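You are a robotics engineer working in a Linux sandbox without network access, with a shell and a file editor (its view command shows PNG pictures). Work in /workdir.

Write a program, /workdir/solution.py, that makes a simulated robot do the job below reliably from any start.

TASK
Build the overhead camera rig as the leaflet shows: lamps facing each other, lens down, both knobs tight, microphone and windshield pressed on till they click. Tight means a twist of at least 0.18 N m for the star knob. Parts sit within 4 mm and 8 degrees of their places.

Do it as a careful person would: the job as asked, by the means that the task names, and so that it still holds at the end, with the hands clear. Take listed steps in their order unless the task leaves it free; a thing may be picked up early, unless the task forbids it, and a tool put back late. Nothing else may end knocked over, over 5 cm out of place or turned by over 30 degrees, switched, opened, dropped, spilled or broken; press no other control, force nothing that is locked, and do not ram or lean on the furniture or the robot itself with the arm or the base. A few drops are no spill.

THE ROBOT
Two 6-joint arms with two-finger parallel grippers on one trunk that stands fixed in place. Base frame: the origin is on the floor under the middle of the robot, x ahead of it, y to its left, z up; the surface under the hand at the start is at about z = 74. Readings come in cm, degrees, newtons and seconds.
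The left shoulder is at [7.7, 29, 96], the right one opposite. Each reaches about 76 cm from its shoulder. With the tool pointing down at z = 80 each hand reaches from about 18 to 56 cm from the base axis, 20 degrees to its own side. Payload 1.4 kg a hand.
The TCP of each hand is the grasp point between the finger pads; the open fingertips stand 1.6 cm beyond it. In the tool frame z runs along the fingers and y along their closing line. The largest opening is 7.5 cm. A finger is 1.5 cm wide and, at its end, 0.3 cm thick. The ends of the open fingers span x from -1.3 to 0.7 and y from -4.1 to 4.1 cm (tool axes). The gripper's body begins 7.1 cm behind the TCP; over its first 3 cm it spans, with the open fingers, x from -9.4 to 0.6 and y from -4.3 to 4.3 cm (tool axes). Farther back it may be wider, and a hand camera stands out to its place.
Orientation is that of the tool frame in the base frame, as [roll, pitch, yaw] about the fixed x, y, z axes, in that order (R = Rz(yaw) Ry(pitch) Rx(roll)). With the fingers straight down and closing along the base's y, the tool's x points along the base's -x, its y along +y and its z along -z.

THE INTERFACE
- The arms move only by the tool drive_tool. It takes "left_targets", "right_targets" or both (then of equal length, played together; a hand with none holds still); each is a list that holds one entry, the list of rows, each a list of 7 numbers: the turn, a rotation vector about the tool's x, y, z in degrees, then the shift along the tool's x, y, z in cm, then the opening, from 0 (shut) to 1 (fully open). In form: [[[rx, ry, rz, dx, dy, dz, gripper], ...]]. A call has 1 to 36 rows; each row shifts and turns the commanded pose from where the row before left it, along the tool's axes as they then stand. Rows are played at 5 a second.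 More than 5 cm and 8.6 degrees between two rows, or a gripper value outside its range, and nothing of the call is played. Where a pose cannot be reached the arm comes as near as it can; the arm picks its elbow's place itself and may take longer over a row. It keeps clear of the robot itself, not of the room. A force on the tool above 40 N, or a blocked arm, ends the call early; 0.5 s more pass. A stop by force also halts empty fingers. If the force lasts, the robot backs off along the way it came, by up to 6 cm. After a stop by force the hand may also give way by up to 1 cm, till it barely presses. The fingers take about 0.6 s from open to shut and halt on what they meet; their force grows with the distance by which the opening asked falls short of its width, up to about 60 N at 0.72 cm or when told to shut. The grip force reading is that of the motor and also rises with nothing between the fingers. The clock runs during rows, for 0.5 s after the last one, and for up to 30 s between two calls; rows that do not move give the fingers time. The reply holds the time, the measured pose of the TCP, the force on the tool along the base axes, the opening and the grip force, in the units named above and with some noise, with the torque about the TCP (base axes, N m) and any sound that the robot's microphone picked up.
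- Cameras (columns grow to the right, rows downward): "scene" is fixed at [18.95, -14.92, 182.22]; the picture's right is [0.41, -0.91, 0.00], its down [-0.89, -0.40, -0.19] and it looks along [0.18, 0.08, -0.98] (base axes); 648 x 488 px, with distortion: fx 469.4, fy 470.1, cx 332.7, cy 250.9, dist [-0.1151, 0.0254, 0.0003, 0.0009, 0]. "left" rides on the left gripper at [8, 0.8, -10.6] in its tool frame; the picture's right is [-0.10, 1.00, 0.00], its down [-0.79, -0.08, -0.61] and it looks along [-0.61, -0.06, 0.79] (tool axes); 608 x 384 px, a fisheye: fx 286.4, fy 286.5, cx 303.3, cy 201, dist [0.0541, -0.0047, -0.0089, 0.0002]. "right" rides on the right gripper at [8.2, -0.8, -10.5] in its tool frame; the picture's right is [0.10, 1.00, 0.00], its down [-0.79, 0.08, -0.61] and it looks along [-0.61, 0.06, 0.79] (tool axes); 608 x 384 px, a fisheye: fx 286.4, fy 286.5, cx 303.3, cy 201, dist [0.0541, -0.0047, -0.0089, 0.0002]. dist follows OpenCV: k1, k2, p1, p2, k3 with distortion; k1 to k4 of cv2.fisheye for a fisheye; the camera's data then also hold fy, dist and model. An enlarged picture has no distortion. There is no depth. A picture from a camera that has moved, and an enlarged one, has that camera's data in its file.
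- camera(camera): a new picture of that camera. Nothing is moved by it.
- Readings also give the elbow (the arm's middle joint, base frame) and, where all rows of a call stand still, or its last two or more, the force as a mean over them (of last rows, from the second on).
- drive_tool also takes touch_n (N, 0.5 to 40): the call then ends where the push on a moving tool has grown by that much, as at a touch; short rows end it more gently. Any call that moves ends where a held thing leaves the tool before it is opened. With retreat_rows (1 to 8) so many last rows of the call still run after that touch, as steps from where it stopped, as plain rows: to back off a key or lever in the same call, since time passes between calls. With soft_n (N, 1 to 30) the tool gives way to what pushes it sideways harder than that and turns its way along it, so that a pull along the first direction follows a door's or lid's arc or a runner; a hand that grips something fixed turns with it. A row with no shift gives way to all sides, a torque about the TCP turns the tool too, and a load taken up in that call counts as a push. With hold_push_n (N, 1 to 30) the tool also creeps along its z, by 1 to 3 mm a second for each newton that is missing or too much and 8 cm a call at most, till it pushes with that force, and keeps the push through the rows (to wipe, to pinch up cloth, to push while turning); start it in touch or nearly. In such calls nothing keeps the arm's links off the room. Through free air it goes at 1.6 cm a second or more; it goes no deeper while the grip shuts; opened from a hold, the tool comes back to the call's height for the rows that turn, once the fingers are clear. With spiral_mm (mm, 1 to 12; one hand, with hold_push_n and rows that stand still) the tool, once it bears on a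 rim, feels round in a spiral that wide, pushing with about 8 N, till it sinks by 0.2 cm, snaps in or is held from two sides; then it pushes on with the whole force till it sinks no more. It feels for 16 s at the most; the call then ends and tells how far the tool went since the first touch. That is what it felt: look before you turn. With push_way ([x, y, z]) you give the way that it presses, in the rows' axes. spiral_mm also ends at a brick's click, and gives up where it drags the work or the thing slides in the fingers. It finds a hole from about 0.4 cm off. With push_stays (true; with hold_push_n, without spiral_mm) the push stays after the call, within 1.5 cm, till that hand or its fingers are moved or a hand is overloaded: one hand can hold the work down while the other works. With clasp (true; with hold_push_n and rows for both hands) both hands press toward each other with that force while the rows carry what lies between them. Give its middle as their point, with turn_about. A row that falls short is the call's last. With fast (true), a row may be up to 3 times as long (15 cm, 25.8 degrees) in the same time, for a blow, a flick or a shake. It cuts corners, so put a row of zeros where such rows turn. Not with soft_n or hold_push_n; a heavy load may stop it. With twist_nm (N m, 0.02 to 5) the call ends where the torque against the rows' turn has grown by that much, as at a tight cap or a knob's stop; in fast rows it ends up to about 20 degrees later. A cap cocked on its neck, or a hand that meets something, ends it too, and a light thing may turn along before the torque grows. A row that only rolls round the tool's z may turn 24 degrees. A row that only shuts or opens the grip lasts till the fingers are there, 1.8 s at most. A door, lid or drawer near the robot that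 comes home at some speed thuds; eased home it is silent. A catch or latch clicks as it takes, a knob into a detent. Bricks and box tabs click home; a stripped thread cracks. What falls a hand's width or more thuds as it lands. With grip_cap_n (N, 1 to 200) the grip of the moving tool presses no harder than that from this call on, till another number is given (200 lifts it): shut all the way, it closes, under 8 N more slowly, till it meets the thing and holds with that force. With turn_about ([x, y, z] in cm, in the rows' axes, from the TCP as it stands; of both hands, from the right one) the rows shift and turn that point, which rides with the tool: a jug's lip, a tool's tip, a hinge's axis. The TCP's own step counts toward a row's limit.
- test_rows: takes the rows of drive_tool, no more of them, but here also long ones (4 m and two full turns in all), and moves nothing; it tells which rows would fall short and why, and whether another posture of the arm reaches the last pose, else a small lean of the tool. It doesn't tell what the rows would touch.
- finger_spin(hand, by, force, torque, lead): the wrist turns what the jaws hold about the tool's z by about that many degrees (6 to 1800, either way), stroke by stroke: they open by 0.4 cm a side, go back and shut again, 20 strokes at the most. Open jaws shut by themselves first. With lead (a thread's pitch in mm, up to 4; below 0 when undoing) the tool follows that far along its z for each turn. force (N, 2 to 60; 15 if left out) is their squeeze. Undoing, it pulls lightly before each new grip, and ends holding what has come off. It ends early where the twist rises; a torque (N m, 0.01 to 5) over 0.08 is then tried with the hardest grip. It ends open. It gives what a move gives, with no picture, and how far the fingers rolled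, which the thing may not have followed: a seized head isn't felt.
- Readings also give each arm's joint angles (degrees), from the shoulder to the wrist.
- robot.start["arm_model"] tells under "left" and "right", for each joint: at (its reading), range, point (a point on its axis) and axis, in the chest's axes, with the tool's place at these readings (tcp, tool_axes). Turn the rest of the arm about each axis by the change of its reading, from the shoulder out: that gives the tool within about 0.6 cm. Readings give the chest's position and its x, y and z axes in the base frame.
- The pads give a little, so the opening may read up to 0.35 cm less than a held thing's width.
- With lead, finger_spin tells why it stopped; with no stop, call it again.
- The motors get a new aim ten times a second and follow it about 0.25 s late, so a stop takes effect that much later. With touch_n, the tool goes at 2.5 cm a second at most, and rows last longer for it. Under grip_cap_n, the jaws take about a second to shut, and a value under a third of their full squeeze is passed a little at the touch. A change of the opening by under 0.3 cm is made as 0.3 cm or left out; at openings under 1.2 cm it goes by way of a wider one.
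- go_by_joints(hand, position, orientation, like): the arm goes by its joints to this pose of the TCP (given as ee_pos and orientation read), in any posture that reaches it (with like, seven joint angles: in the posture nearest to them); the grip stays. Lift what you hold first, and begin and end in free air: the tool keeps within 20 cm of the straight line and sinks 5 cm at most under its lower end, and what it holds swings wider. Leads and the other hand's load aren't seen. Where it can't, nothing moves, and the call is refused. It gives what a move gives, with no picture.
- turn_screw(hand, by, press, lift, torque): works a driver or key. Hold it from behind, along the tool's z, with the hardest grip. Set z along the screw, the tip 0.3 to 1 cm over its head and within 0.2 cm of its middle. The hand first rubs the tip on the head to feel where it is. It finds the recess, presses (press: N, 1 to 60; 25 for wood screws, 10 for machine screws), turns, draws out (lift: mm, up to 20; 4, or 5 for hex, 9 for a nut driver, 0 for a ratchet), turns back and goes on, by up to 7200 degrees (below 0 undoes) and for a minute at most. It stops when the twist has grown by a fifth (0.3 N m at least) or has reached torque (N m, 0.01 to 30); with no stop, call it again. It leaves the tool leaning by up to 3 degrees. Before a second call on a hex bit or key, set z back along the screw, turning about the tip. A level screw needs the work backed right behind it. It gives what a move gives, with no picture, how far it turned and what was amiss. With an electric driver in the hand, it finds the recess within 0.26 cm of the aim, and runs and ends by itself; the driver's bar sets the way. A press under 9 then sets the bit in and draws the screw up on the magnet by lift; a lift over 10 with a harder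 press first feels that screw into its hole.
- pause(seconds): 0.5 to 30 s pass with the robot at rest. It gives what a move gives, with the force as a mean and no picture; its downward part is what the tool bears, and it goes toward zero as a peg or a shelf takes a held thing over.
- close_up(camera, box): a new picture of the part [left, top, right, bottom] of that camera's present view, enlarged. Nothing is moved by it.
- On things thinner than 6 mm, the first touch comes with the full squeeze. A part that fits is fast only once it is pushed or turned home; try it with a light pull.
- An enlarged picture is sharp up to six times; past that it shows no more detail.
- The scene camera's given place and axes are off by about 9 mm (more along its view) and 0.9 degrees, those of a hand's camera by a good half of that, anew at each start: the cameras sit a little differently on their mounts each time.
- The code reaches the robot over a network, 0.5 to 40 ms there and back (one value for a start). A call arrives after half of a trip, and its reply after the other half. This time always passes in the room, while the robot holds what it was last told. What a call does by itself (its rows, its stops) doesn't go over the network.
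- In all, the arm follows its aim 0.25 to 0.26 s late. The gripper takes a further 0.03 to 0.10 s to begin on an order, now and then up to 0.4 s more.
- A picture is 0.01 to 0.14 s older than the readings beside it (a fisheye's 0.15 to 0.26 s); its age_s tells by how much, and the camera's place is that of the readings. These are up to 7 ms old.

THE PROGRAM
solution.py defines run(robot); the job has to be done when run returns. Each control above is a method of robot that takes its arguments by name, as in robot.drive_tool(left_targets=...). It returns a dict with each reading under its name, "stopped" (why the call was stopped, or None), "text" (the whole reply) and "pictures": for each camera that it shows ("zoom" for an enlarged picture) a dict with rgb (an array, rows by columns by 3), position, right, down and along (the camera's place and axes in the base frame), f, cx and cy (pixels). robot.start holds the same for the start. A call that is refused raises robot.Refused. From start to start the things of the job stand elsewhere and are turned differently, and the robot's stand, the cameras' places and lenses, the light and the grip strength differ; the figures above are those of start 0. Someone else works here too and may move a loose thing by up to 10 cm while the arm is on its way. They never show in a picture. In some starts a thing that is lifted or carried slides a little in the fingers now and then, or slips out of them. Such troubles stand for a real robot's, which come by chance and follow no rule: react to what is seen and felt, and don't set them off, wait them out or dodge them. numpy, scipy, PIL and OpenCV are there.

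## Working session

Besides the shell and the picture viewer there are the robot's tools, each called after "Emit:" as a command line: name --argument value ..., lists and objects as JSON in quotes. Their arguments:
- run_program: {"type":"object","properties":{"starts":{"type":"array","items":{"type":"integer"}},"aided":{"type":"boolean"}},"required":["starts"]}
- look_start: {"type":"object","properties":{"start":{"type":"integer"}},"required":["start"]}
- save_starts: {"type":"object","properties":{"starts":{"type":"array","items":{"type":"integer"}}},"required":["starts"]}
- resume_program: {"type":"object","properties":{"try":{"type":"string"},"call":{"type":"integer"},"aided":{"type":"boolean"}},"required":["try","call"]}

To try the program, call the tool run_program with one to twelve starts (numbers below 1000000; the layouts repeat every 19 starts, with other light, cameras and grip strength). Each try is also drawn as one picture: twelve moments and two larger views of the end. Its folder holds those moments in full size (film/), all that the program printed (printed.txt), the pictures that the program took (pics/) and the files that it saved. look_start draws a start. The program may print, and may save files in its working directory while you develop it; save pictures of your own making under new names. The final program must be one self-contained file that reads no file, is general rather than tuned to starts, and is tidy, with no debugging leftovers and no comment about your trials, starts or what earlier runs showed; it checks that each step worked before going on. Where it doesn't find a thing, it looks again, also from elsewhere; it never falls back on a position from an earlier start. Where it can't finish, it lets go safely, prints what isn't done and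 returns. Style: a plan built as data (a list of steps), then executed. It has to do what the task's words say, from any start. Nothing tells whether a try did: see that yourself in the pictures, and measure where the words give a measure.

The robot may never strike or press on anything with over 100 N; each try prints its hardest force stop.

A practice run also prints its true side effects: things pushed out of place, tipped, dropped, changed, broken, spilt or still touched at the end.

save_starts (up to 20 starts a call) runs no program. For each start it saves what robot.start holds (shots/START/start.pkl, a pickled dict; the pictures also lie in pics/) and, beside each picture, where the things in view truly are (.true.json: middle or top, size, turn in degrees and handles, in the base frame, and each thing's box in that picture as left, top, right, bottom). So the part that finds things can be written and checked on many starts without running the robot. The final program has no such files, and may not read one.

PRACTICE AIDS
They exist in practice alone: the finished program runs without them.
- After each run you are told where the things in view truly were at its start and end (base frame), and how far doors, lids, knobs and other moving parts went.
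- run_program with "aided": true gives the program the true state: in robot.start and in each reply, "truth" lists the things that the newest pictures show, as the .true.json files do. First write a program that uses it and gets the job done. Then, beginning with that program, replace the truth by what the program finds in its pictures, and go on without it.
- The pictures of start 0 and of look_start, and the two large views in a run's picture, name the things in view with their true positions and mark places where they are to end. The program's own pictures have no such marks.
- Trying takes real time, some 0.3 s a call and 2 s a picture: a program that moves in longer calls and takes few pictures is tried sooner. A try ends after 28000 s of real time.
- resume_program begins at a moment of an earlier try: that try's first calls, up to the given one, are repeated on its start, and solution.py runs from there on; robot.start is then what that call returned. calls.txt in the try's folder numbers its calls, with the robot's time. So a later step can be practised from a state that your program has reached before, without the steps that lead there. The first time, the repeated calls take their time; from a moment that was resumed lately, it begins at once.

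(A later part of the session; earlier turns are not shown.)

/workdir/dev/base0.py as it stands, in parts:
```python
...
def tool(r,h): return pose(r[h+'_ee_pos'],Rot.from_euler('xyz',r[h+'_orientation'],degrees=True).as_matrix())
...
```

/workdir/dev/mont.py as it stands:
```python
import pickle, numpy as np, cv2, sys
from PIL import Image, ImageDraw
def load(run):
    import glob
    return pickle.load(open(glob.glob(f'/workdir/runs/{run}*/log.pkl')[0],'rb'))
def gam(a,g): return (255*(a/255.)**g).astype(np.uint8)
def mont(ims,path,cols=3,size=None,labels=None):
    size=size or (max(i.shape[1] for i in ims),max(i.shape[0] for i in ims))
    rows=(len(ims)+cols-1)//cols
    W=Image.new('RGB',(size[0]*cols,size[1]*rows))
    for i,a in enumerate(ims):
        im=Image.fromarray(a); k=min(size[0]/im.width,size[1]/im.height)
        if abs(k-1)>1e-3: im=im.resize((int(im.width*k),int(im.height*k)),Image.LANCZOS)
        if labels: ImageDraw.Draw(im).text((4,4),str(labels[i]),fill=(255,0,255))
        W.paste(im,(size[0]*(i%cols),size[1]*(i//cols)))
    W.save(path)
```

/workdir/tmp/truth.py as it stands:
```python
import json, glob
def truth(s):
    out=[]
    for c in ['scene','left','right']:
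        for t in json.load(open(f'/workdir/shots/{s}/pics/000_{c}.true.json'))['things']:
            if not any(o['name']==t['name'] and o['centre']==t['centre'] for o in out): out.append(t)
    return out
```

View /workdir/tmp/b.png

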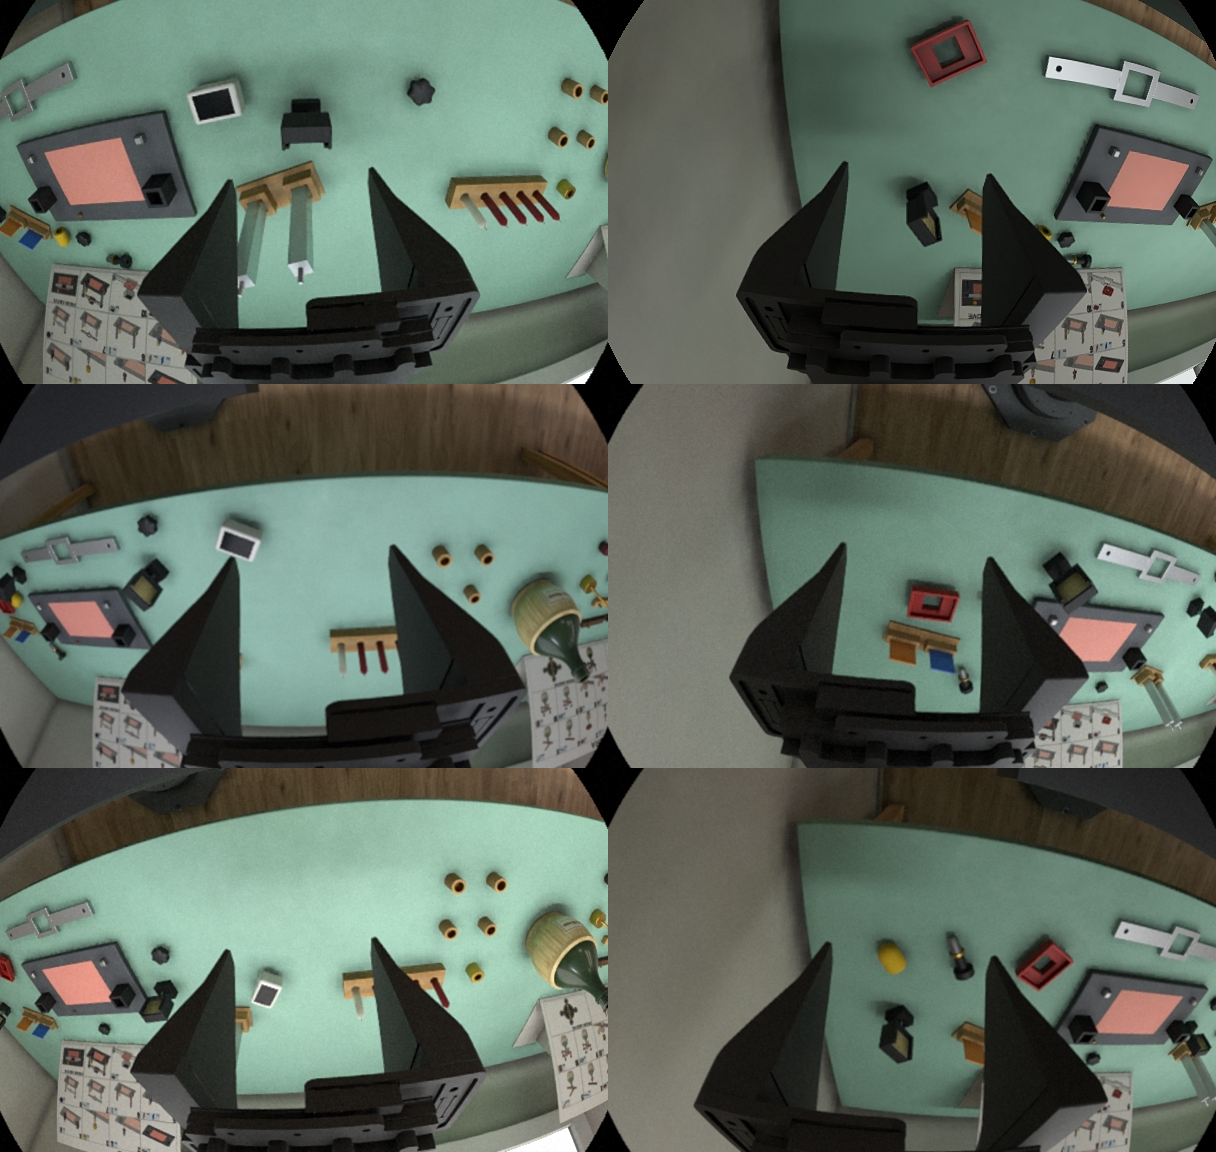

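```bash
mkdir -p /workdir/dev/src; cd /workdir/dev/src
cat > a_geom.py <<'E'
"""Builds the overhead camera rig of the leaflet with two arms.

The hands' cameras survey the table and calibrate the arms against the rig's base. For each step
of PLAN the part is found, a grasp is chosen that suits both its present and its final place (by
way of the table if none does), and the part is lined up by sight, seated by feel and inspected.
Lengths are in cm, angles in degrees, forces in N. A pose is a 4 x 4 matrix.
"""
from dataclasses import dataclass

import cv2
import numpy as np
from scipy import ndimage
from scipy.spatial import ConvexHull
from scipy.spatial.transform import Rotation

TABLE = 74.0
UP = np.array([0.0, 0.0, 1.0])


class Mishap(Exception):
    """Something did not go as planned; the step is tried again."""


# ---------------------------------------------------------------------------------- geometry

def pose(position=(0, 0, 0), rotation=None):
    position = np.asarray(position, float)
    T = np.tile(np.eye(4), position.shape[:-1] + (1, 1))
    T[..., :3, 3] = position
    if rotation is not None:
        T[..., :3, :3] = rotation
    return T


def at(x=0, y=0, z=0):
    return pose(np.stack(np.broadcast_arrays(x, y, z), -1))


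def turn(axis, angle):
    angle = np.radians(angle)
    T = np.tile(np.eye(4), np.shape(angle) + (1, 1))
    i, j = (axis + 1) % 3, (axis + 2) % 3
    T[..., i, i] = T[..., j, j] = np.cos(angle)
    T[..., j, i] = np.sin(angle)
    T[..., i, j] = -np.sin(angle)
    return T


def rx(angle):
    return turn(0, angle)


def ry(angle):
    return turn(1, angle)


def rz(angle):
    return turn(2, angle)


def inv(T):
    R = np.swapaxes(T[..., :3, :3], -1, -2)
    return pose(-(R @ T[..., :3, 3:])[..., 0], R)


def apply(T, points):
    """Points given in the frame T (or in each of many frames), in T's parent frame."""
    points = np.asarray(points, float)
    shift = T[..., :3, 3] if points.ndim == 1 else T[..., None, :3, 3]
    return points @ np.swapaxes(T[..., :3, :3], -1, -2) + shift


def delta(A, B):
    """The shift and the rotation vector that lead from A to B, in A's axes."""
    D = inv(A) @ B
    return np.concatenate([D[..., :3, 3], Rotation.from_matrix(D[..., :3, :3]).as_rotvec(degrees=True)], -1)


def motion(d):
    """The pose that a shift and a rotation vector lead to."""
    d = np.array(d, float)
    return pose(d[..., :3], Rotation.from_rotvec(d[..., 3:], degrees=True).as_matrix())


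def length(v):
    return np.linalg.norm(v, axis=-1)


def unit(v):
    return v / (length(v)[..., None] + 1e-12)


def angle_between(a, b):
    return np.degrees(np.arccos(np.clip((unit(a) * unit(b)).sum(-1), -1, 1)))


def combine(A, B):
    """Every pose of A followed by every pose of B."""
    return (np.reshape(A, (-1, 1, 4, 4)) @ np.reshape(B, (1, -1, 4, 4))).reshape(-1, 4, 4)


def grid(*axes):
    return np.stack(np.meshgrid(*axes, indexing='ij'), -1).astype(float)


# ------------------------------------------------------------------------------------ shapes

COLOURS = {
    'table': (135, 175, 148), 'plate': (78, 78, 80), 'black': (38, 38, 38), 'pink': (225, 150, 135),
    'red': (160, 45, 42), 'yellow': (185, 150, 25), 'white': (205, 203, 195), 'wood': (175, 135, 80),
    'brass': (170, 135, 45), 'grey': (105, 103, 105), 'blue': (45, 85, 175), 'orange': (205, 115, 35),
    'led': (130, 120, 70), 'screen': None, 'steel': None, 'hole': None}
MATERIALS = list(COLOURS)


def box(x, y, z, rounding=0):
    """The corners of a box; x and y are either widths or ranges."""
    x, y = [(-a / 2, a / 2) if np.isscalar(a) else a for a in (x, y)]
    corners = grid(x, y, z).reshape(-1, 3)
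    if not rounding:
        return corners
    outward = np.sign(corners - corners.mean(0))[:, None]
    octant = unit(np.array([[1, 0, 0], [0, 1, 0], [0, 0, 1], [7, 4, 0], [4, 7, 0], [7, 0, 4],
                            [4, 0, 7], [0, 7, 4], [0, 4, 7], [1, 1, 1]]))
    return (corners[:, None] + rounding * outward * (octant - 1)).reshape(-1, 3)


def lathe(*profile, sides=24):
    """A solid of revolution about z, from pairs of radius and height."""
    return apply(rz((np.arange(sides) + .5) * 360 / sides), [[r, 0, z] for r, z in profile]).reshape(-1, 3)


def walls(outer, inner, z):
    (X, Y), (x, y) = np.divide(outer, 2), np.divide(inner, 2)
    return [box((-X, -x), (-Y, Y), z), box((x, X), (-Y, Y), z), box((-X, X), (y, Y), z), box((-X, X), (-Y, -y), z)]


def twice(solids, x=0, y=0):
    """The solids moved by x and y, and their mirror images (across x, unless y is given)."""
    mirror = [1, -1, 1] if y else [-1, 1, 1]
    return [(s + [x, y, 0]) * m for s in solids for m in (1, mirror)]


class Shape:
    """A union of convex solids, given as lists of corner points under the names of their materials."""

    def __init__(self, **solids):
        pieces = [(points, name) for name, group in solids.items() for points in group]
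        self.solids = [points for points, _ in pieces]
        self.material = np.array([MATERIALS.index(name) for _, name in pieces])
        self.corners = np.vstack(self.solids)
        edges, normals, planes, offset = [], [], [], 0
        for points in self.solids:
            hull = ConvexHull(points)
            faces = hull.equations
            planes.append(faces[np.unique(faces.round(4) + 0.0, axis=0, return_index=True)[1]])
            for i, neighbours in enumerate(hull.neighbors):
                for k, j in enumerate(neighbours):
                    if j > i and faces[i, :3] @ faces[j, :3] < .9999:
                        edges.append(np.delete(hull.simplices[i], k) + offset)
                        normals.append(faces[[i, j], :3])
            offset += len(points)
        self.edges, self.normals, self.planes = np.array(edges), np.array(normals), np.vstack(planes)
        self.crease = (self.normals[:, 0] * self.normals[:, 1]).sum(1) < .77
        self.owner = np.repeat(np.arange(len(planes)), [len(p) for p in planes])
        self.first = np.searchsorted(self.owner, np.arange(len(planes)))
        self.low, self.high = self.corners.min(0), self.corners.max(0)
        self.middle = (self.low + self.high) / 2
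        self.radius = length(self.corners - self.middle).max()
        self.bounds = box(*zip(self.low, self.high))
        self.blocks = []
        for points in self.solids:
            middle, half = (points.max(0) + points.min(0)) / 2, np.ptp(points, axis=0) / 2
            reach = length((points - middle)[:, :2]).max()
            self.blocks.append((middle, half, reach if np.pi * reach ** 2 < 4 * half[0] * half[1] else 0))

    def cast(self, origin, rays):
        """Distance, face normal and material where each ray first meets the shape."""
        slope = rays @ self.planes[:, :3].T
        t = -(self.planes[:, :3] @ origin + self.planes[:, 3]) / np.where(slope == 0, 1e-12, slope)
        entering = np.where(slope < 0, t, -1e9)
        near = np.maximum.reduceat(entering, self.first, axis=1)
        far = np.minimum.reduceat(np.where(slope >= 0, t, 1e9), self.first, axis=1)
        near = np.where((near < far) & (near > 0), near, np.inf)
        solid = near.argmin(1)
        face = np.where(self.owner == solid[:, None], entering, -np.inf).argmax(1)
        return near.min(1), self.planes[face, :3], self.material[solid]

    def distance(self, points):
        """The points' signed distance from the boxes and cylinders that enclose the solids."""
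        nearest = np.inf
        for middle, half, radius in self.blocks:
            d = np.abs(points - middle) - half
            if radius:
                d = np.stack([length((points - middle)[..., :2]) - radius, d[..., 2]], -1)
            nearest = np.minimum(nearest, length(np.maximum(d, 0)) + np.minimum(d.max(-1), 0))
        return nearest

    def outline(self):
        """Small balls (x, y, z, radius) along the edges of the shape's bounding box."""
        axes = [np.linspace(a, b, int((b - a) / 1.5) + 2) for a, b in zip(self.low + .1, self.high - .1)]
        points = grid(*axes).reshape(-1, 3)
        on_edge = (np.abs(points - self.middle) > self.high - self.middle - .11).sum(1) > 1
        return np.c_[points[on_edge], np.full(on_edge.sum(), .1)]


class Frame:
    """A pose relative to a parent frame (or to the robot's base), with or without a shape."""

    def __init__(self, T, parent=None, shape=None):
        self.T, self.parent, self.shape = T, parent, shape

    @property
    def world(self):
        return self.T if self.parent is None else self.parent.world @ self.T

    def rides_on(self, frame):
        return self is frame or (self.parent is not None and self.parent.rides_on(frame))

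    def attach(self, parent):
        self.T = self.world if parent is None else inv(parent.world) @ self.world
        self.parent = parent
E
cat > b_parts.py <<'E'


# ------------------------------------------------------------------------------------- parts

DOWN = ry(180)


def pinch(centre, width, closing, cost=0, sinks=(0, .4, .8)):
    """Grasps of a spot from all around one closing line: 'x', 'y' or 'z' in the part's frame.

    Gives each tool pose with the width held and a cost, which grows as the spot nears the fingertips."""
    line = {'x': rz(90), 'y': rz(0), 'z': rx(90)}[closing]
    around = combine(pose(centre) @ line @ rz([0, 180]), ry(np.arange(-180, 180, 5)) @ DOWN)
    return [(T @ at(z=-sink), width, cost + 1.5 * sink ** 2) for sink in sinks for T in around]


@dataclass(eq=False)
class Kind:
    """A sort of thing. Its frame has z up as it is built in, and its origin in the middle of its foot."""
    name: str
    shape: Shape
    colour: str          # the colour class by which it is found
    folds: int = 2       # its symmetry about z
    rests: tuple = ()    # the ways it can lie on the table, the usual one first
    grasps: list = ()
    squeeze: float = 60
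    depth: float = 0     # how far it sinks from first meeting its seat
    push: float = 8

    def __post_init__(self):
        self.symmetries = rz(np.arange(self.folds) * 360 / self.folds)
        self.round = self.folds > 6
        self.rests = [at(z=-apply(R, self.shape.corners)[:, 2].min()) @ R
                      @ pose(-self.shape.middle * [1, 1, 0 if R[2, 2] > .99 else 1]) for R in self.rests]
        self.rests = [at(z=-apply(R, self.shape.corners)[:, 2].min()) @ R for R in self.rests]


def star():
    """The knob's six lobes, as three crossed slabs."""
    lobe = [apply(rz(a), [r, 0, z]) for r, a in [(1.6, 0), (1.53, 9), (1.53, -9), (1.29, 28), (1.29, -28)]
            for z in (.67, 1.75)]
    return [apply(rz([a, a + 180]), lobe).reshape(-1, 3) for a in (30, 90, 150)]


UPRIGHT, INVERTED = rz(0), rx(180)

BASE = Kind('base', Shape(
    plate=[box(17, 32, (0, 1.65), .2)],
    pink=[box((-5.86, 4.72), 17.04, (1, 1.66))],
    black=twice(walls((3.16, 3.16), (2.08, 2.08), (1.65, 5.4)), 1.94, 13),
    steel=twice([lathe((.85, 1.65), (.85, 2.55), (.58, 3), sides=4)], -5.5, 12),
    brass=[lathe((.35, 1.65), (.35, 2), (.22, 2.4), sides=16) + [6.75, -7, 0]]), 'pink', 1, [UPRIGHT])

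POST_BLOCK = Kind('post block', Shape(
    wood=[box(11.6, 5.6, (0, .6))] + twice(walls((4, 4), (2.3, 2.3), (.6, 2.8)), 3.3)), 'wood', 2, [UPRIGHT])

FILTER_BLOCK = Kind('filter block', Shape(
    wood=[box(12.4, 4.4, (0, .6))] + twice(walls((5.8, 2), (4.5, .55), (.6, 2.2)), 3.3)), 'wood', 2, [UPRIGHT])

MICROPHONE = Kind('microphone', Shape(
    black=[lathe((1.4, 0), (1.4, 1)), lathe((1, 1), (.7, 1.3)), lathe((.7, 1), (.7, 3.4))],
    brass=[lathe((1.03, 3.4), (1.03, 3.8))],
    grey=[lathe((.7, 3.8), (.7, 5.7), (.48, 6))]), 'black', 36, [ry(97), UPRIGHT],
    pinch((0, 0, 2.3), 1.4, 'y', sinks=(0, .4)) + pinch((0, 0, 4.9), 1.4, 'y', .5, (0, .4, .8))
    + pinch((0, 0, 3.6), 2.06, 'y', 1, (0, .4)), depth=.75, push=28)

WINDSHIELD = Kind('windshield', Shape(
    yellow=[lathe((1.32, 0), (1.5, .3), (1.5, 2.63), (1.22, 3.34), (.61, 3.75), (.1, 3.8))],
    hole=[lathe((.76, -.01), (.76, .1))]), 'yellow', 36, [ry(90), UPRIGHT],
    pinch((0, 0, 1.7), 3, 'y', sinks=(0, .4)), depth=2.2, push=28)

LAMP = Kind('lamp', Shape(
    black=[box(3.4, 3.4, (0, 1.9), .06), box(5, (-1.3, .6), (3.8, 8), .15), box(5, (.6, 1.35), (3.7, 4.1))]
    + twice([box((2.17, 2.5), (.6, 1.35), (4.1, 7.9)), box((1.78, 2.17), (1.04, 1.35), (4.1, 7.62))]),
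    steel=[lathe((.5, 1.9), (.5, 3.8), sides=12)],
    led=[box(4.3, (.5, .62), (4.2, 7.7))]), 'black', 1, [UPRIGHT, rx(84), rx(-87), ry(96), ry(-96), INVERTED],
    pinch((0, -.1, 6.3), 5, 'x', sinks=(0,)) + pinch((0, -.35, 7.1), 1.9, 'y', .7, (.4, .8))
    + pinch((0, 0, 1.1), 3.4, 'y', .7, (.8,)) + pinch((0, 0, 1.1), 3.4, 'x', .7, (.8,)), depth=1.35, push=12)

BLUE_FILTER, ORANGE_FILTER = [Kind(colour + ' filter', Shape(**{colour: [box(4.2, .3, (0, 5.8))]}), colour, 2,
                                   [rx(90), rx(-90)],
                                   pinch((0, 0, 5), .3, 'y') + pinch((0, 0, 4.9), 4.2, 'x', 3, (.4, .8, 1.3)),
                                   squeeze=25, depth=3.9, push=4) for colour in ('blue', 'orange')]

POST = Kind('post', Shape(
    steel=[box(2, 2, (0, 15)), lathe((.3, 15), (.3, 16.6), (.18, 16.8), sides=12)]), 'steel', 4, [ry(90)],
    [g for z in (7.5, 10, 12, 13.8) for g in pinch((0, 0, z), 2, 'y', .05 * z, (0, .8))], depth=3.75, push=10)

BAR = Kind('cross bar', Shape(
    steel=walls((7.05, 5.5), (4.8, 3.6), (0, 1)) + twice([box((3.5, 14.6), 2.55, (0, 1))]),
    hole=twice([lathe((.38, .9), (.38, 1.005), sides=16)], 13)), 'steel', 2, [UPRIGHT],
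    [g for x in (0, 2.2) for g in pinch((x, 0, .7), 5.5, 'y', .3 * x, (.9, 1.2))]
    + pinch((5.5, 0, .7), 2.55, 'y', 2.5, (.9, 1.2))
    + [g for y in (-2, 2) for g in pinch((0, y, .7), 7.05, 'x', 3, (.9, 1.2))], depth=1.8)

KNOB = Kind('star knob', Shape(
    black=[lathe((.88, 0), (.88, .67), sides=16)] + star()), 'black', 6, [UPRIGHT, INVERTED],
    pinch((0, 0, 1.25), 2.8, 'x', sinks=(.6, .8, 1)), depth=.8, push=5)

CRADLE = Kind('cradle', Shape(
    red=walls((6.7, 4.9), (6, 4.22), (1.4, 2.4)) + walls((6.7, 4.9), (2.74, 2.74), (1, 1.4))
    + walls((4.6, 3.4), (2.74, 2.74), (0, 1))), 'red', 2, [UPRIGHT, INVERTED],
    pinch((0, 0, 1.9), 4.9, 'y', sinks=(.8, 1)) + pinch((0, 0, 1.9), 6.7, 'x', 1.5, (.8, 1)), depth=1)

CAMERA = Kind('camera', Shape(
    white=[box(5.8, 4, (1, 3.79), .4)], screen=[box(4.4, 3, (3.6, 3.8))],
    black=[lathe((1.2, 0), (1.2, 1))]), 'white', 2, [UPRIGHT, INVERTED, rx(90), rx(-90)],
    pinch((0, 0, 3), 4, 'y', sinks=(.8, 1)) + pinch((0, 0, 3), 5.8, 'x', .3, (.8, 1)), depth=2)


class Thing(Frame):
    def __init__(self, kind, T, parent=None):
        super().__init__(T, parent, kind.shape)
        self.kind, self.built_in = kind, False
E
cat > c_arm.py <<'E'


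# -------------------------------------------------------------------------------------- arms

JOINT_LOW = np.array([-148, -88, 22, -88, 15, -118])
JOINT_HIGH = np.array([173, 118, 145, 88, 165, 118])
FULL_GAP = 7.5


def links(side, q):
    """The frames of the six links and of the tool, for one set of joint angles or for many."""
    q = np.moveaxis(q, -1, 0)
    frames = [at(6, 30 * side, 96) @ rz(-side * q[0])]
    for joint in (at(2) @ ry(q[1]), at(z=26.4) @ ry(q[2] - 90), at(24.5, 0, 6) @ ry(q[3]),
                  at(7.4) @ rz(side * (q[4] - 90)), rx(-side * q[5]), at(16.63, 0, -4.4) @ ry(90)):
        frames.append(frames[-1] @ joint)
    return frames


def joints_for(side, T):
    """Inverse kinematics. A pose out of reach gives a straight elbow, which lies outside the limits."""
    wrist = apply(T, [-4.4, 0, -16.63]) - [6, 30 * side, 96]
    bearing = np.degrees(np.arctan2(wrist[..., 1], wrist[..., 0]))
    R = rz(-bearing) @ T @ ry(-90)
    pitch = (np.arctan2(-R[..., 2, 0], R[..., 0, 0]) + np.pi / 2) % (2 * np.pi) - np.pi / 2
    yaw, roll = np.arcsin(np.clip(R[..., 1, 0], -1, 1)), np.arctan2(-R[..., 1, 2], R[..., 1, 1])
    out = length(wrist[..., :2]) - 2 - 7.4 * np.cos(pitch)
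    up = wrist[..., 2] + 7.4 * np.sin(pitch)
    upper, fore = 26.4, np.hypot(24.5, 6)
    bend = np.arccos(np.clip((out ** 2 + up ** 2 - upper ** 2 - fore ** 2) / (2 * upper * fore), -1, 1))
    shoulder = np.arctan2(out, up) - np.arctan2(fore * np.sin(bend), upper + fore * np.cos(bend))
    elbow = bend + np.arctan2(6, 24.5)
    return np.degrees(np.stack([-side * np.radians(bearing), shoulder, elbow, pitch - shoulder - elbow + np.pi / 2,
                                np.pi / 2 + side * yaw, -side * roll], -1))


def slack(q):
    """The distance to the nearest joint limit."""
    return np.minimum(q - JOINT_LOW, JOINT_HIGH - q).min(-1)


def gravity_torques(side, q):
    frames = links(side, q)
    masses = [(1.47, (0, 0, 13)), (.98, (12, 0, 5.4)), (.47, (5, 0, 5)), (.4, (2, 0, 0)), (.75, (8.5, 0, -.3))]
    axes = [(2, -side), (1, 1), (1, 1), (1, 1), (2, side), (0, -side)]
    torques, moment, weight = [], 0, 0
    for j in range(5, 0, -1):
        mass, centre = masses[j - 1]
        moment, weight = moment + mass * apply(frames[j], centre), weight + mass
        lever = moment - weight * frames[j][..., :3, 3]
        torques.append(axes[j][1] * (np.cross(lever, -.0981 * UP) * frames[j][..., :3, axes[j][0]]).sum(-1))
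    return np.stack([0 * torques[0]] + torques[::-1], -1)


def finger_shape(gap):
    sections = [box((-.7, .6), (0, .19), (1.5, 1.5)), box((-3.2, .87), (0, .66), (-1.6, -1.6)),
                box((-7, .95), (.28, 2.53), (-6.2, -6.2))]
    return Shape(black=twice([np.vstack(sections[:2]), np.vstack(sections[1:])], y=max(gap, .02) / 2))


def finger_balls(gap):
    """Balls (x, y, z, radius) that fill the fingers. For many gaps, a set of balls for each."""
    rows = [(1.45, .15, -.6, 3), (.7, .2, -1.2, 3), (0, .25, -1.7, 4), (-.8, .3, -2.3, 4), (-1.7, .35, -3, 4),
            (-2.8, .6, -3.9, 4), (-4.2, .9, -5.3, 4), (-5.9, 1.25, -8.3, 5)]
    balls = np.array([(x, side * (r - .03 * min(z, 0)), z, r) for z, r, heel, count in rows
                      for x in np.linspace(heel, min(.45, .95 - r), count) for side in (1, -1)])
    return balls + np.multiply.outer(gap, np.sign(balls) * [0, .5, 0, 0])


PALM_BALLS = [(x, y, -8.2, 1.9) for x in (-8.2, -5.7, -3.1, -.6) for y in (-3.1, 0, 3.1)] + [
    (-4.4, 0, z, 4) for z in (-11, -14, -17)] + [(x, 0, -12.2, 1.3) for x in (.5, 3, 5.5)]
LINK_BALLS = {2: [(x, 0, 6, 4.8) for x in (6, 12, 18, 24.5)], 3: [(7.4, 0, 6.5, 5), (3.5, 0, 3, 4.5)]}


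class Arm:
    """One arm: where its tool truly is for given motor readings, learnt from what its camera sees."""

    # Uncertainty of the arm's footing (6), joint zeros (6), sag per N m (6) and camera mount (6).
    PRIOR = np.array([1.5, 1.5, 1.5, 1.5, 1.5, 1.5] + [2.5] * 6 + [.01, .1, .1, .25, .6, .3] + [.6] * 3 + [1] * 3)
    USUAL = np.array([0] * 12 + [0, .07, .07, .2, .5, 0] + [0] * 6, float)
    # How far a single pose strays from the learnt model.
    STRAY = np.array([.08] * 3 + [.15] * 3)

    def __init__(self, name, start):
        self.name, self.side = name, 1 if name == 'left' else -1
        self.lens = Lens(start['pictures'][name])
        self.errors, self.doubt = self.USUAL.copy(), np.diag(self.PRIOR ** 2)
        self.sightings, self.mount_sighting = [], None
        self.correction = np.eye(4)
        self.tool = Frame(np.eye(4))
        self.fingers = Frame(np.eye(4), self.tool)
        self.held, self.opening, self.gap = None, 1.0, None
        self.read(start)
        self.given_mount = inv(self.reading) @ self.lens.given_pose
        self.camera = Frame(self.given_mount, self.tool)

    def read(self, reply):
        R = Rotation.from_euler('xyz', reply[self.name + '_orientation'], degrees=True).as_matrix()
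        self.reading = pose(reply[self.name + '_ee_pos'], R)
        self.q = joints_for(self.side, self.reading)
        self.force = np.array(reply[self.name + '_force'])
        self.tool.T = self.correction @ self.true_pose(self.q)
        gap = reply[self.name + '_finger_gap']
        if self.gap is None or abs(gap - self.gap) > .02:
            self.gap, self.fingers.shape = gap, finger_shape(gap)

    def footing(self, errors):
        foot = at(6, 30 * self.side, 96)
        return foot @ motion(errors[:6]) @ inv(foot)

    def true_links(self, q, errors=None):
        errors = self.errors if errors is None else errors
        bent = q + errors[6:12] + errors[12:18] * gravity_torques(self.side, q)
        return [self.footing(errors) @ frame for frame in links(self.side, bent)]

    def true_pose(self, q, errors=None):
        return self.true_links(q, errors)[-1]

    def solve(self, T):
        """The motor angles that bring the tool to the true pose T."""
        bent = joints_for(self.side, inv(self.correction @ self.footing(self.errors)) @ T)
        q = bent - self.errors[6:12]
        for _ in range(2):
            q = bent - self.errors[6:12] - self.errors[12:18] * gravity_torques(self.side, q)
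        return q

    def slack(self, q):
        return np.minimum(slack(q), slack(q + self.errors[6:12]))

    def balls(self, q, gap, load=None):
        """Balls that fill the hand, its load and the forearm, for each set of joint angles."""
        frames = self.true_links(q)
        lens = apply(self.given_mount, [0, 0, -1.5])
        groups = [(frames[6], finger_balls(gap)), (frames[6], np.array(PALM_BALLS + [(*lens, 2.7)]))]
        groups += [(frames[j], np.array(balls)) for j, balls in LINK_BALLS.items()]
        if load is not None:
            balls = load.shape.outline()
            groups.append((frames[6] @ load.T, balls))
        placed = []
        for frame, balls in groups:
            centres = apply(self.correction @ frame, balls[..., :3])
            placed.append(np.concatenate([centres, np.broadcast_to(balls[..., 3:], centres.shape[:-1] + (1,))], -1))
        return np.concatenate(placed, -2)

    def bulk(self):
        """A few large balls that enclose the arm as it stands."""
        frames = self.true_links(self.q)
        parts = {1: [(0, 0, z, 6) for z in (9, 18, 26.4)], **LINK_BALLS,
                 6: [(-1, 0, -1, 5.2), (-4.4, 0, -7, 8), (-4.4, 0, -15, 5), (7, 0, -11.5, 4.5)]}
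        return np.array([(*apply(frames[j], ball[:3]), ball[3]) for j, balls in parts.items() for ball in balls])

    def camera_pose(self, q, errors):
        return self.true_pose(q, errors) @ self.given_mount @ motion(errors[18:])

    def camera_jacobian(self, q):
        here = self.camera_pose(q, self.errors)
        return np.stack([delta(here, self.camera_pose(q, self.errors + 1e-3 * e)) for e in np.eye(24)], -1) * 1e3

    def uncertainty(self):
        """The covariance of the camera's present pose, in its own axes."""
        J = self.camera_jacobian(self.q)
        return J @ self.doubt @ J.T + np.diag(self.STRAY ** 2)

    def learn(self):
        """Fits the arm's errors to all sightings: motor angles, the camera's pose there, and its covariance."""
        for _ in range(3):
            H = np.diag(self.PRIOR ** -2.0)
            b = H @ (self.USUAL - self.errors)
            if self.mount_sighting:
                seen, covariance = self.mount_sighting
                weight = np.linalg.inv(covariance)
                H[18:, 18:] += weight
                b[18:] += weight @ (delta(self.given_mount, seen) - self.errors[18:])
            if self.sightings:
                q, seen, covariance = map(np.array, zip(*self.sightings))
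                misses, J = delta(self.camera_pose(q, self.errors), seen), self.camera_jacobian(q)
                weights = np.linalg.inv(covariance + np.diag(self.STRAY ** 2))
                surprise = np.einsum('ni,nij,nj->n', misses, weights, misses)
                weights /= (1 + surprise / max(20, 3 * np.median(surprise)))[:, None, None]
                H += np.einsum('nia,nij,njb->ab', J, weights, J, optimize=True)
                b += np.einsum('nia,nij,nj->a', J, weights, misses, optimize=True)
            self.doubt = np.linalg.inv(H)
            self.errors = self.errors + self.doubt @ b
        self.camera.T = self.given_mount @ motion(self.errors[18:])
        self.correct(self.true_pose(self.q))

    def correct(self, T):
        """Takes T as the tool's present pose, and nearby poses as off by the same amount."""
        self.correction = T @ inv(self.true_pose(self.q))
        self.tool.T = T
E
```

```text
(no output)
```

```bash
cd /workdir/dev/src
python - <<'E'
import re
s=open('b_parts.py').read()
a=s.index("        self.rests = [at(z=-apply(R, self.shape.corners)[:, 2].min()) @ R\n")
b=s.index("def star():")
s=s[:a]+'''        self.rests = [at(*-apply(R, self.shape.middle)[:2], -apply(R, self.shape.corners)[:, 2].min()) @ R
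                      for R in self.rests]

    @cached_property
    def holds(self):
        """Those grasps in which only the pads touch the part: tool poses, widths and costs."""
        G, width, cost = map(np.array, zip(*self.grasps))
        pad = grid(np.arange(.6, -8, -.3), [1, -1], np.arange(1.6, -6, -.3)).reshape(-1, 3)
        pad = pad[pad[:, 0] > np.interp(pad[:, 2], [-5.6, -4.3, -1.6, 1.6], [-9.4, -6.3, -3.2, -.75])]
        palm = np.array(PALM_BALLS)
        free = [self.shape.outside(apply(T, pad * [1, w / 2 + .07, 1])).min() > 0
                and (self.shape.distance(apply(T, palm[:, :3])) > palm[:, 3]).all() for T, w in zip(G, width)]
        return G[free], width[free], cost[free]


'''+s[b:]
open('b_parts.py','w').write(s)
s=open('a_geom.py').read()
s=s.replace("from dataclasses import dataclass\n","from dataclasses import dataclass\nfrom functools import cached_property\n")
s=s.replace('''    def distance(self, points):''','''    def outside(self, points):
        """How far the points lie outside the nearest solid's faces; negative within."""
        heights = points @ self.planes[:, :3].T + self.planes[:, 3]
        return np.maximum.reduceat(heights, self.first, axis=-1).min(-1)

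    def distance(self, points):''')
open('a_geom.py','w').write(s)
E
cat > d_lens.py <<'E'


# ------------------------------------------------------------------------------------ vision

class Lens:
    """The projection of a picture: fisheye, or pinhole for an enlarged one."""

    def __init__(self, picture):
        axes = np.array([picture['right'], picture['down'], picture['along']]).T
        self.given_pose = pose(picture['position'], Rotation.from_matrix(axes).as_matrix())
        self.focal = np.array([picture['f'], picture.get('fy', picture['f'])])
        self.centre = np.array([picture['cx'], picture['cy']])
        self.size = np.array(picture['rgb'].shape[1::-1])
        self.fisheye = np.r_[picture['dist'][::-1], 1] if picture.get('model') == 'fisheye' else None

    def project(self, points):
        if self.fisheye is None:
            return points[..., :2] / np.maximum(points[..., 2:], 1e-3) * self.focal + self.centre
        off_axis = np.minimum(np.arctan2(length(points[..., :2]), points[..., 2]), 1.5)[..., None]
        return unit(points[..., :2]) * off_axis * np.polyval(self.fisheye, off_axis ** 2) * self.focal + self.centre

    def rays(self, pixels):
        flat = (pixels - self.centre) / self.focal
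        if self.fisheye is None:
            return unit(np.concatenate([flat, np.ones_like(flat[..., :1])], -1))
        off_axis = radius = length(flat)[..., None]
        for _ in range(6):
            off_axis = radius / np.polyval(self.fisheye, off_axis ** 2)
        return np.concatenate([unit(flat) * np.sin(off_axis), np.cos(off_axis)], -1)

    def shows(self, pixels, border=0):
        return ((pixels >= border) & (pixels <= self.size - 1 - border)).all(-1)
E
cat > f_plan.py <<'E'


# ---------------------------------------------------------------------------------- planning

PEDESTAL = Shape(black=[box((-10, 16.5), 96, (78, 86.3))] + twice([lathe((6.5, 86), (6.5, 101), sides=8)], 6, 30))
CELLS = np.arange(0, 100.0), np.arange(-85, 85.0), np.arange(0, 50.0) + TABLE
APPROACH = 4.5      # the hand comes in and leaves along its fingers from this far
SPARE = 1.8         # the fingers open this much wider than a part to take it
RELEASE = 1.0       # and this much to let it go


class Scene:
    """All that the arms have to keep clear of."""

    def __init__(self, arms):
        self.arms, self.things = arms, []
        self.clutter = np.full([len(axis) for axis in CELLS], 50.0)
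        self.free_table = np.ones(self.clutter.shape[:2], bool)

    def distance(self, points, ignore=(), within=5.0):
        """The distance from points to the nearest fixed or loose thing, where it is less than `within`."""
        cell = (points - [axis[0] for axis in CELLS]).T
        nearest = ndimage.map_coordinates(self.clutter, cell, order=1, mode='nearest')
        shapes = [(t.world, t.shape) for t in self.things if not any(t.rides_on(other) for other in ignore)]
        for T, shape in shapes + [(np.eye(4), PEDESTAL)]:
            corners = apply(T, shape.bounds)
            low, high = corners.min(0), corners.max(0)
            near = True
            for axis in range(3):
                near = near & (np.abs(points[:, axis] - (low + high)[axis] / 2) < (high - low)[axis] / 2 + within)
            if near.any():
                nearest[near] = np.minimum(nearest[near], shape.distance(apply(inv(T), points[near])))
        return nearest

    def clearance(self, arm, q, gap, ignore=(), load=None):
        """The least distance between the arm and anything else, for each set of joint angles (3 cm at most)."""
        balls = arm.balls(q, gap, load)
        points, radii = balls[..., :3].reshape(-1, 3), balls[..., 3].ravel()
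        nearest = np.minimum(self.distance(points, [*ignore, arm.tool], radii + 3), points[:, 2] - TABLE) - radii
        nearest = nearest.reshape(balls.shape[:-1]).min(-1)
        coarse = balls[..., ::3, None, :]
        for other in self.arms:
            if other is not arm:
                bulk = other.bulk()
                apart = length(coarse[..., :3] - bulk[:, :3]) - coarse[..., 3] - bulk[:, 3] - 2
                nearest = np.minimum(nearest, apart.min((-1, -2)))
        return np.minimum(nearest, 3)

    def rate(self, arm, T, gap, ways, ignore):
        """The cost of working at each tool pose in T; infinite where it can't be done.

        `ways` lead from T to further poses that have to be free as well."""
        lean = angle_between(T[:, :3, 2], -UP)
        slant = np.abs(90 - angle_between(T[:, :3, 1], UP))
        cost = np.where((lean < 100) & (slant < 16), lean / 60 + slant / 6, np.inf)
        gap = np.minimum(np.broadcast_to(gap, cost.shape), FULL_GAP)
        room, clear = np.full(len(T), 90.0), np.full(len(T), 3.0)
        stations = [T] + [way(T) for way in ways]
        for poses in stations:
            live = np.isfinite(cost)
            room[live] = np.minimum(room[live], arm.slack(arm.solve(poses[live])))
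            cost[room < 2] = np.inf
        for poses in stations:
            live = np.flatnonzero(np.isfinite(cost))
            for some in np.array_split(live, len(live) // 1500 + 1) if len(live) else ():
                clear[some] = np.minimum(clear[some], self.clearance(arm, arm.solve(poses[some]), gap[some], ignore))
            cost[clear < .08] = np.inf
        return cost + 8 / np.maximum(room, 1) + .3 / np.maximum(clear, .01)


def backed(distance):
    return lambda T: T @ at(z=-distance)


def raised(height):
    return lambda T: at(z=height) @ T


def swung(axis, angle):
    """Turns poses about the z axis of the frame `axis`."""
    return lambda T: axis @ rz(angle) @ inv(axis) @ T


def rate_holds(scene, arm, thing, poses, ways, spare, chosen=slice(None)):
    """For each way to hold the thing at any of the like poses: the least cost, and the tool's pose for it."""
    G, width, _ = [a[chosen] for a in thing.kind.holds]
    T = combine(poses, G)
    ways = ways + [backed(APPROACH / 2), backed(APPROACH)]
    cost = scene.rate(arm, T, np.tile(width, len(poses)) + spare, ways, [thing]).reshape(len(poses), -1)
    return cost.min(0), T.reshape(len(poses), -1, 4, 4)[cost.argmin(0), np.arange(len(G))]
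E
cat > ../build.py <<'E'
"""python dev/build.py [final] : writes solution.py from dev/src"""
import glob, re, sys
def source(final=False):
    s=''.join(open(f).read() for f in sorted(glob.glob('/workdir/dev/src/[a-y]_*.py')))
    if final:
        return ''.join(l for l in s.splitlines(True) if not l.rstrip().endswith('#dbg'))
    return s+''.join(open(f).read() for f in sorted(glob.glob('/workdir/dev/src/z_*.py')))
if __name__=='__main__':
    open('/workdir/solution.py','w').write(source('final' in sys.argv))
E
cat > ../lib.py <<'E'
import sys, pickle, time, json
sys.path[:0]=['/workdir/dev','/workdir/tmp']
from build import source
open('/workdir/tmp/_sol.py','w').write(source())
exec(compile(source(),'/workdir/tmp/_sol.py','exec'))
exec(open('/workdir/dev/mont.py').read())
from truth import truth
np.set_printoptions(precision=2,suppress=True,linewidth=190)
def start(s): return pickle.load(open(f'/workdir/shots/{s}/start.pkl','rb'))
KINDS={'square post':POST,'video lamp':LAMP,'orange filter':ORANGE_FILTER,'blue filter':BLUE_FILTER,'cross bar':BAR,'camera cradle':CRADLE,'little camera':CAMERA,'star knob':KNOB,'microphone':MICROPHONE,'windshield':WINDSHIELD,'rig base':BASE,'filter block':FILTER_BLOCK,'post block':POST_BLOCK}
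BASES={5:(41.5,4),11:(51.5,-1),16:(46.5,-11)}
def true_thing(t):
    k=KINDS[t['name']]; c=t['centre']; y=t['yaw']
    if k is MICROPHONE and t['tilt']>45: T=at(c[0],c[1],TABLE)@rz(y+177)@k.rests[0]
    elif k is WINDSHIELD and t['tilt']>45: T=at(c[0],c[1],TABLE)@rz(y)@k.rests[0]
    else: T=at(c[0],c[1],t['foot_top_z'][0])@rz(y+{LAMP:180,BASE:90}.get(k,0))
    return Thing(k,T)
def true_things(s):
    th=[true_thing(t) for t in truth(s) if t['name'] in KINDS]
    if not any(t.kind is BASE for t in th): th.append(Thing(BASE,at(*BASES[s%19],TABLE)))
    if not any(t.kind is POST_BLOCK for t in th):
        P=[t.T for t in th if t.kind is POST]; T=P[0].copy(); T[:3,3]=(P[0][:3,3]+P[1][:3,3])/2-[0,0,.6]; th.append(Thing(POST_BLOCK,T))
    if not any(t.kind is FILTER_BLOCK for t in th):
        P=[t.T for t in th if t.kind in(BLUE_FILTER,ORANGE_FILTER)]; T=P[0].copy(); T[:3,3]=(P[0][:3,3]+P[1][:3,3])/2-[0,0,.6]; th.append(Thing(FILTER_BLOCK,T))
    return th
E
cd /workdir; cat > tmp/t1.py <<'E'
exec(open('/workdir/dev/lib.py').read())
st=start(0); A=[Arm(n,st) for n in('left','right')]
for a in A:
    print(a.q, st[a.name+'_joint angles'], delta(links(a.side,a.q)[-1],a.reading), gravity_torques(a.side,a.q))
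for n,k in KINDS.items():
    if k.grasps:
        t=time.time(); print(n,len(k.grasps),len(k.holds[0]),round(time.time()-t,2))
# base position for 5, 11, 16 from the pink mat
for s in (0,5,11,16):
    st=start(s)
    for c in('left','right'):
        p=st['pictures'][c]; L=Lens(p); im=p['rgb'].astype(float)
        m=((im[...,0]>1.25*im[...,1])&(im[...,2]>.8*im[...,1])&(im[...,0]>120)).astype(np.uint8)
        n,lab,stat,cen=cv2.connectedComponentsWithStats(m); j=1+stat[1:,4].argmax()
        D=L.rays(cen[j])@L.given_pose[:3,:3].T; o=L.given_pose[:3,3]
        print(s,c,stat[j,4],o+D*(75.65-o[2])/D[2])
E
python tmp/t1.py
```

```text
[29.3  12.92 84.78 82.19 89.6  29.1 ] [29.3, 12.9, 0.0, 84.7, 82.2, 89.6, 29.2] [ 0.  0. -0. -0.  0.  0.] [-0.    7.34  5.41  0.21  0.02 -0.  ]
[29.13 12.74 94.63 72.48 89.74 29.13] [29.1, 12.7, 0.0, 94.6, 72.5, 89.7, 29.2] [ 0. -0.  0.  0.  0.  0.] [-0.    7.37  5.47  0.22  0.01 -0.  ]
square post 1152 874 0.16
video lamp 720 412 0.91
orange filter 864 864 0.05
blue filter 864 864 0.05
cross bar 1440 652 0.44
camera cradle 576 576 0.24
little camera 576 576 0.14
star knob 432 432 0.09
microphone 1008 326 0.28
windshield 288 288 0.07
0 left 5931 [ 39.46 -13.25  75.65]
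0 right 8976 [ 40.79 -11.65  75.65]
5 left 4679 [39.76  6.02 75.65]
5 right 3277 [38.99 -0.32 75.65]
11 left 1675 [48.32 -1.14 75.65]
11 right 2354 [52.04 -7.66 75.65]
16 left 2106 [46.7  -2.91 75.65]
16 right 2666 [46.75 -2.61 75.65]
```

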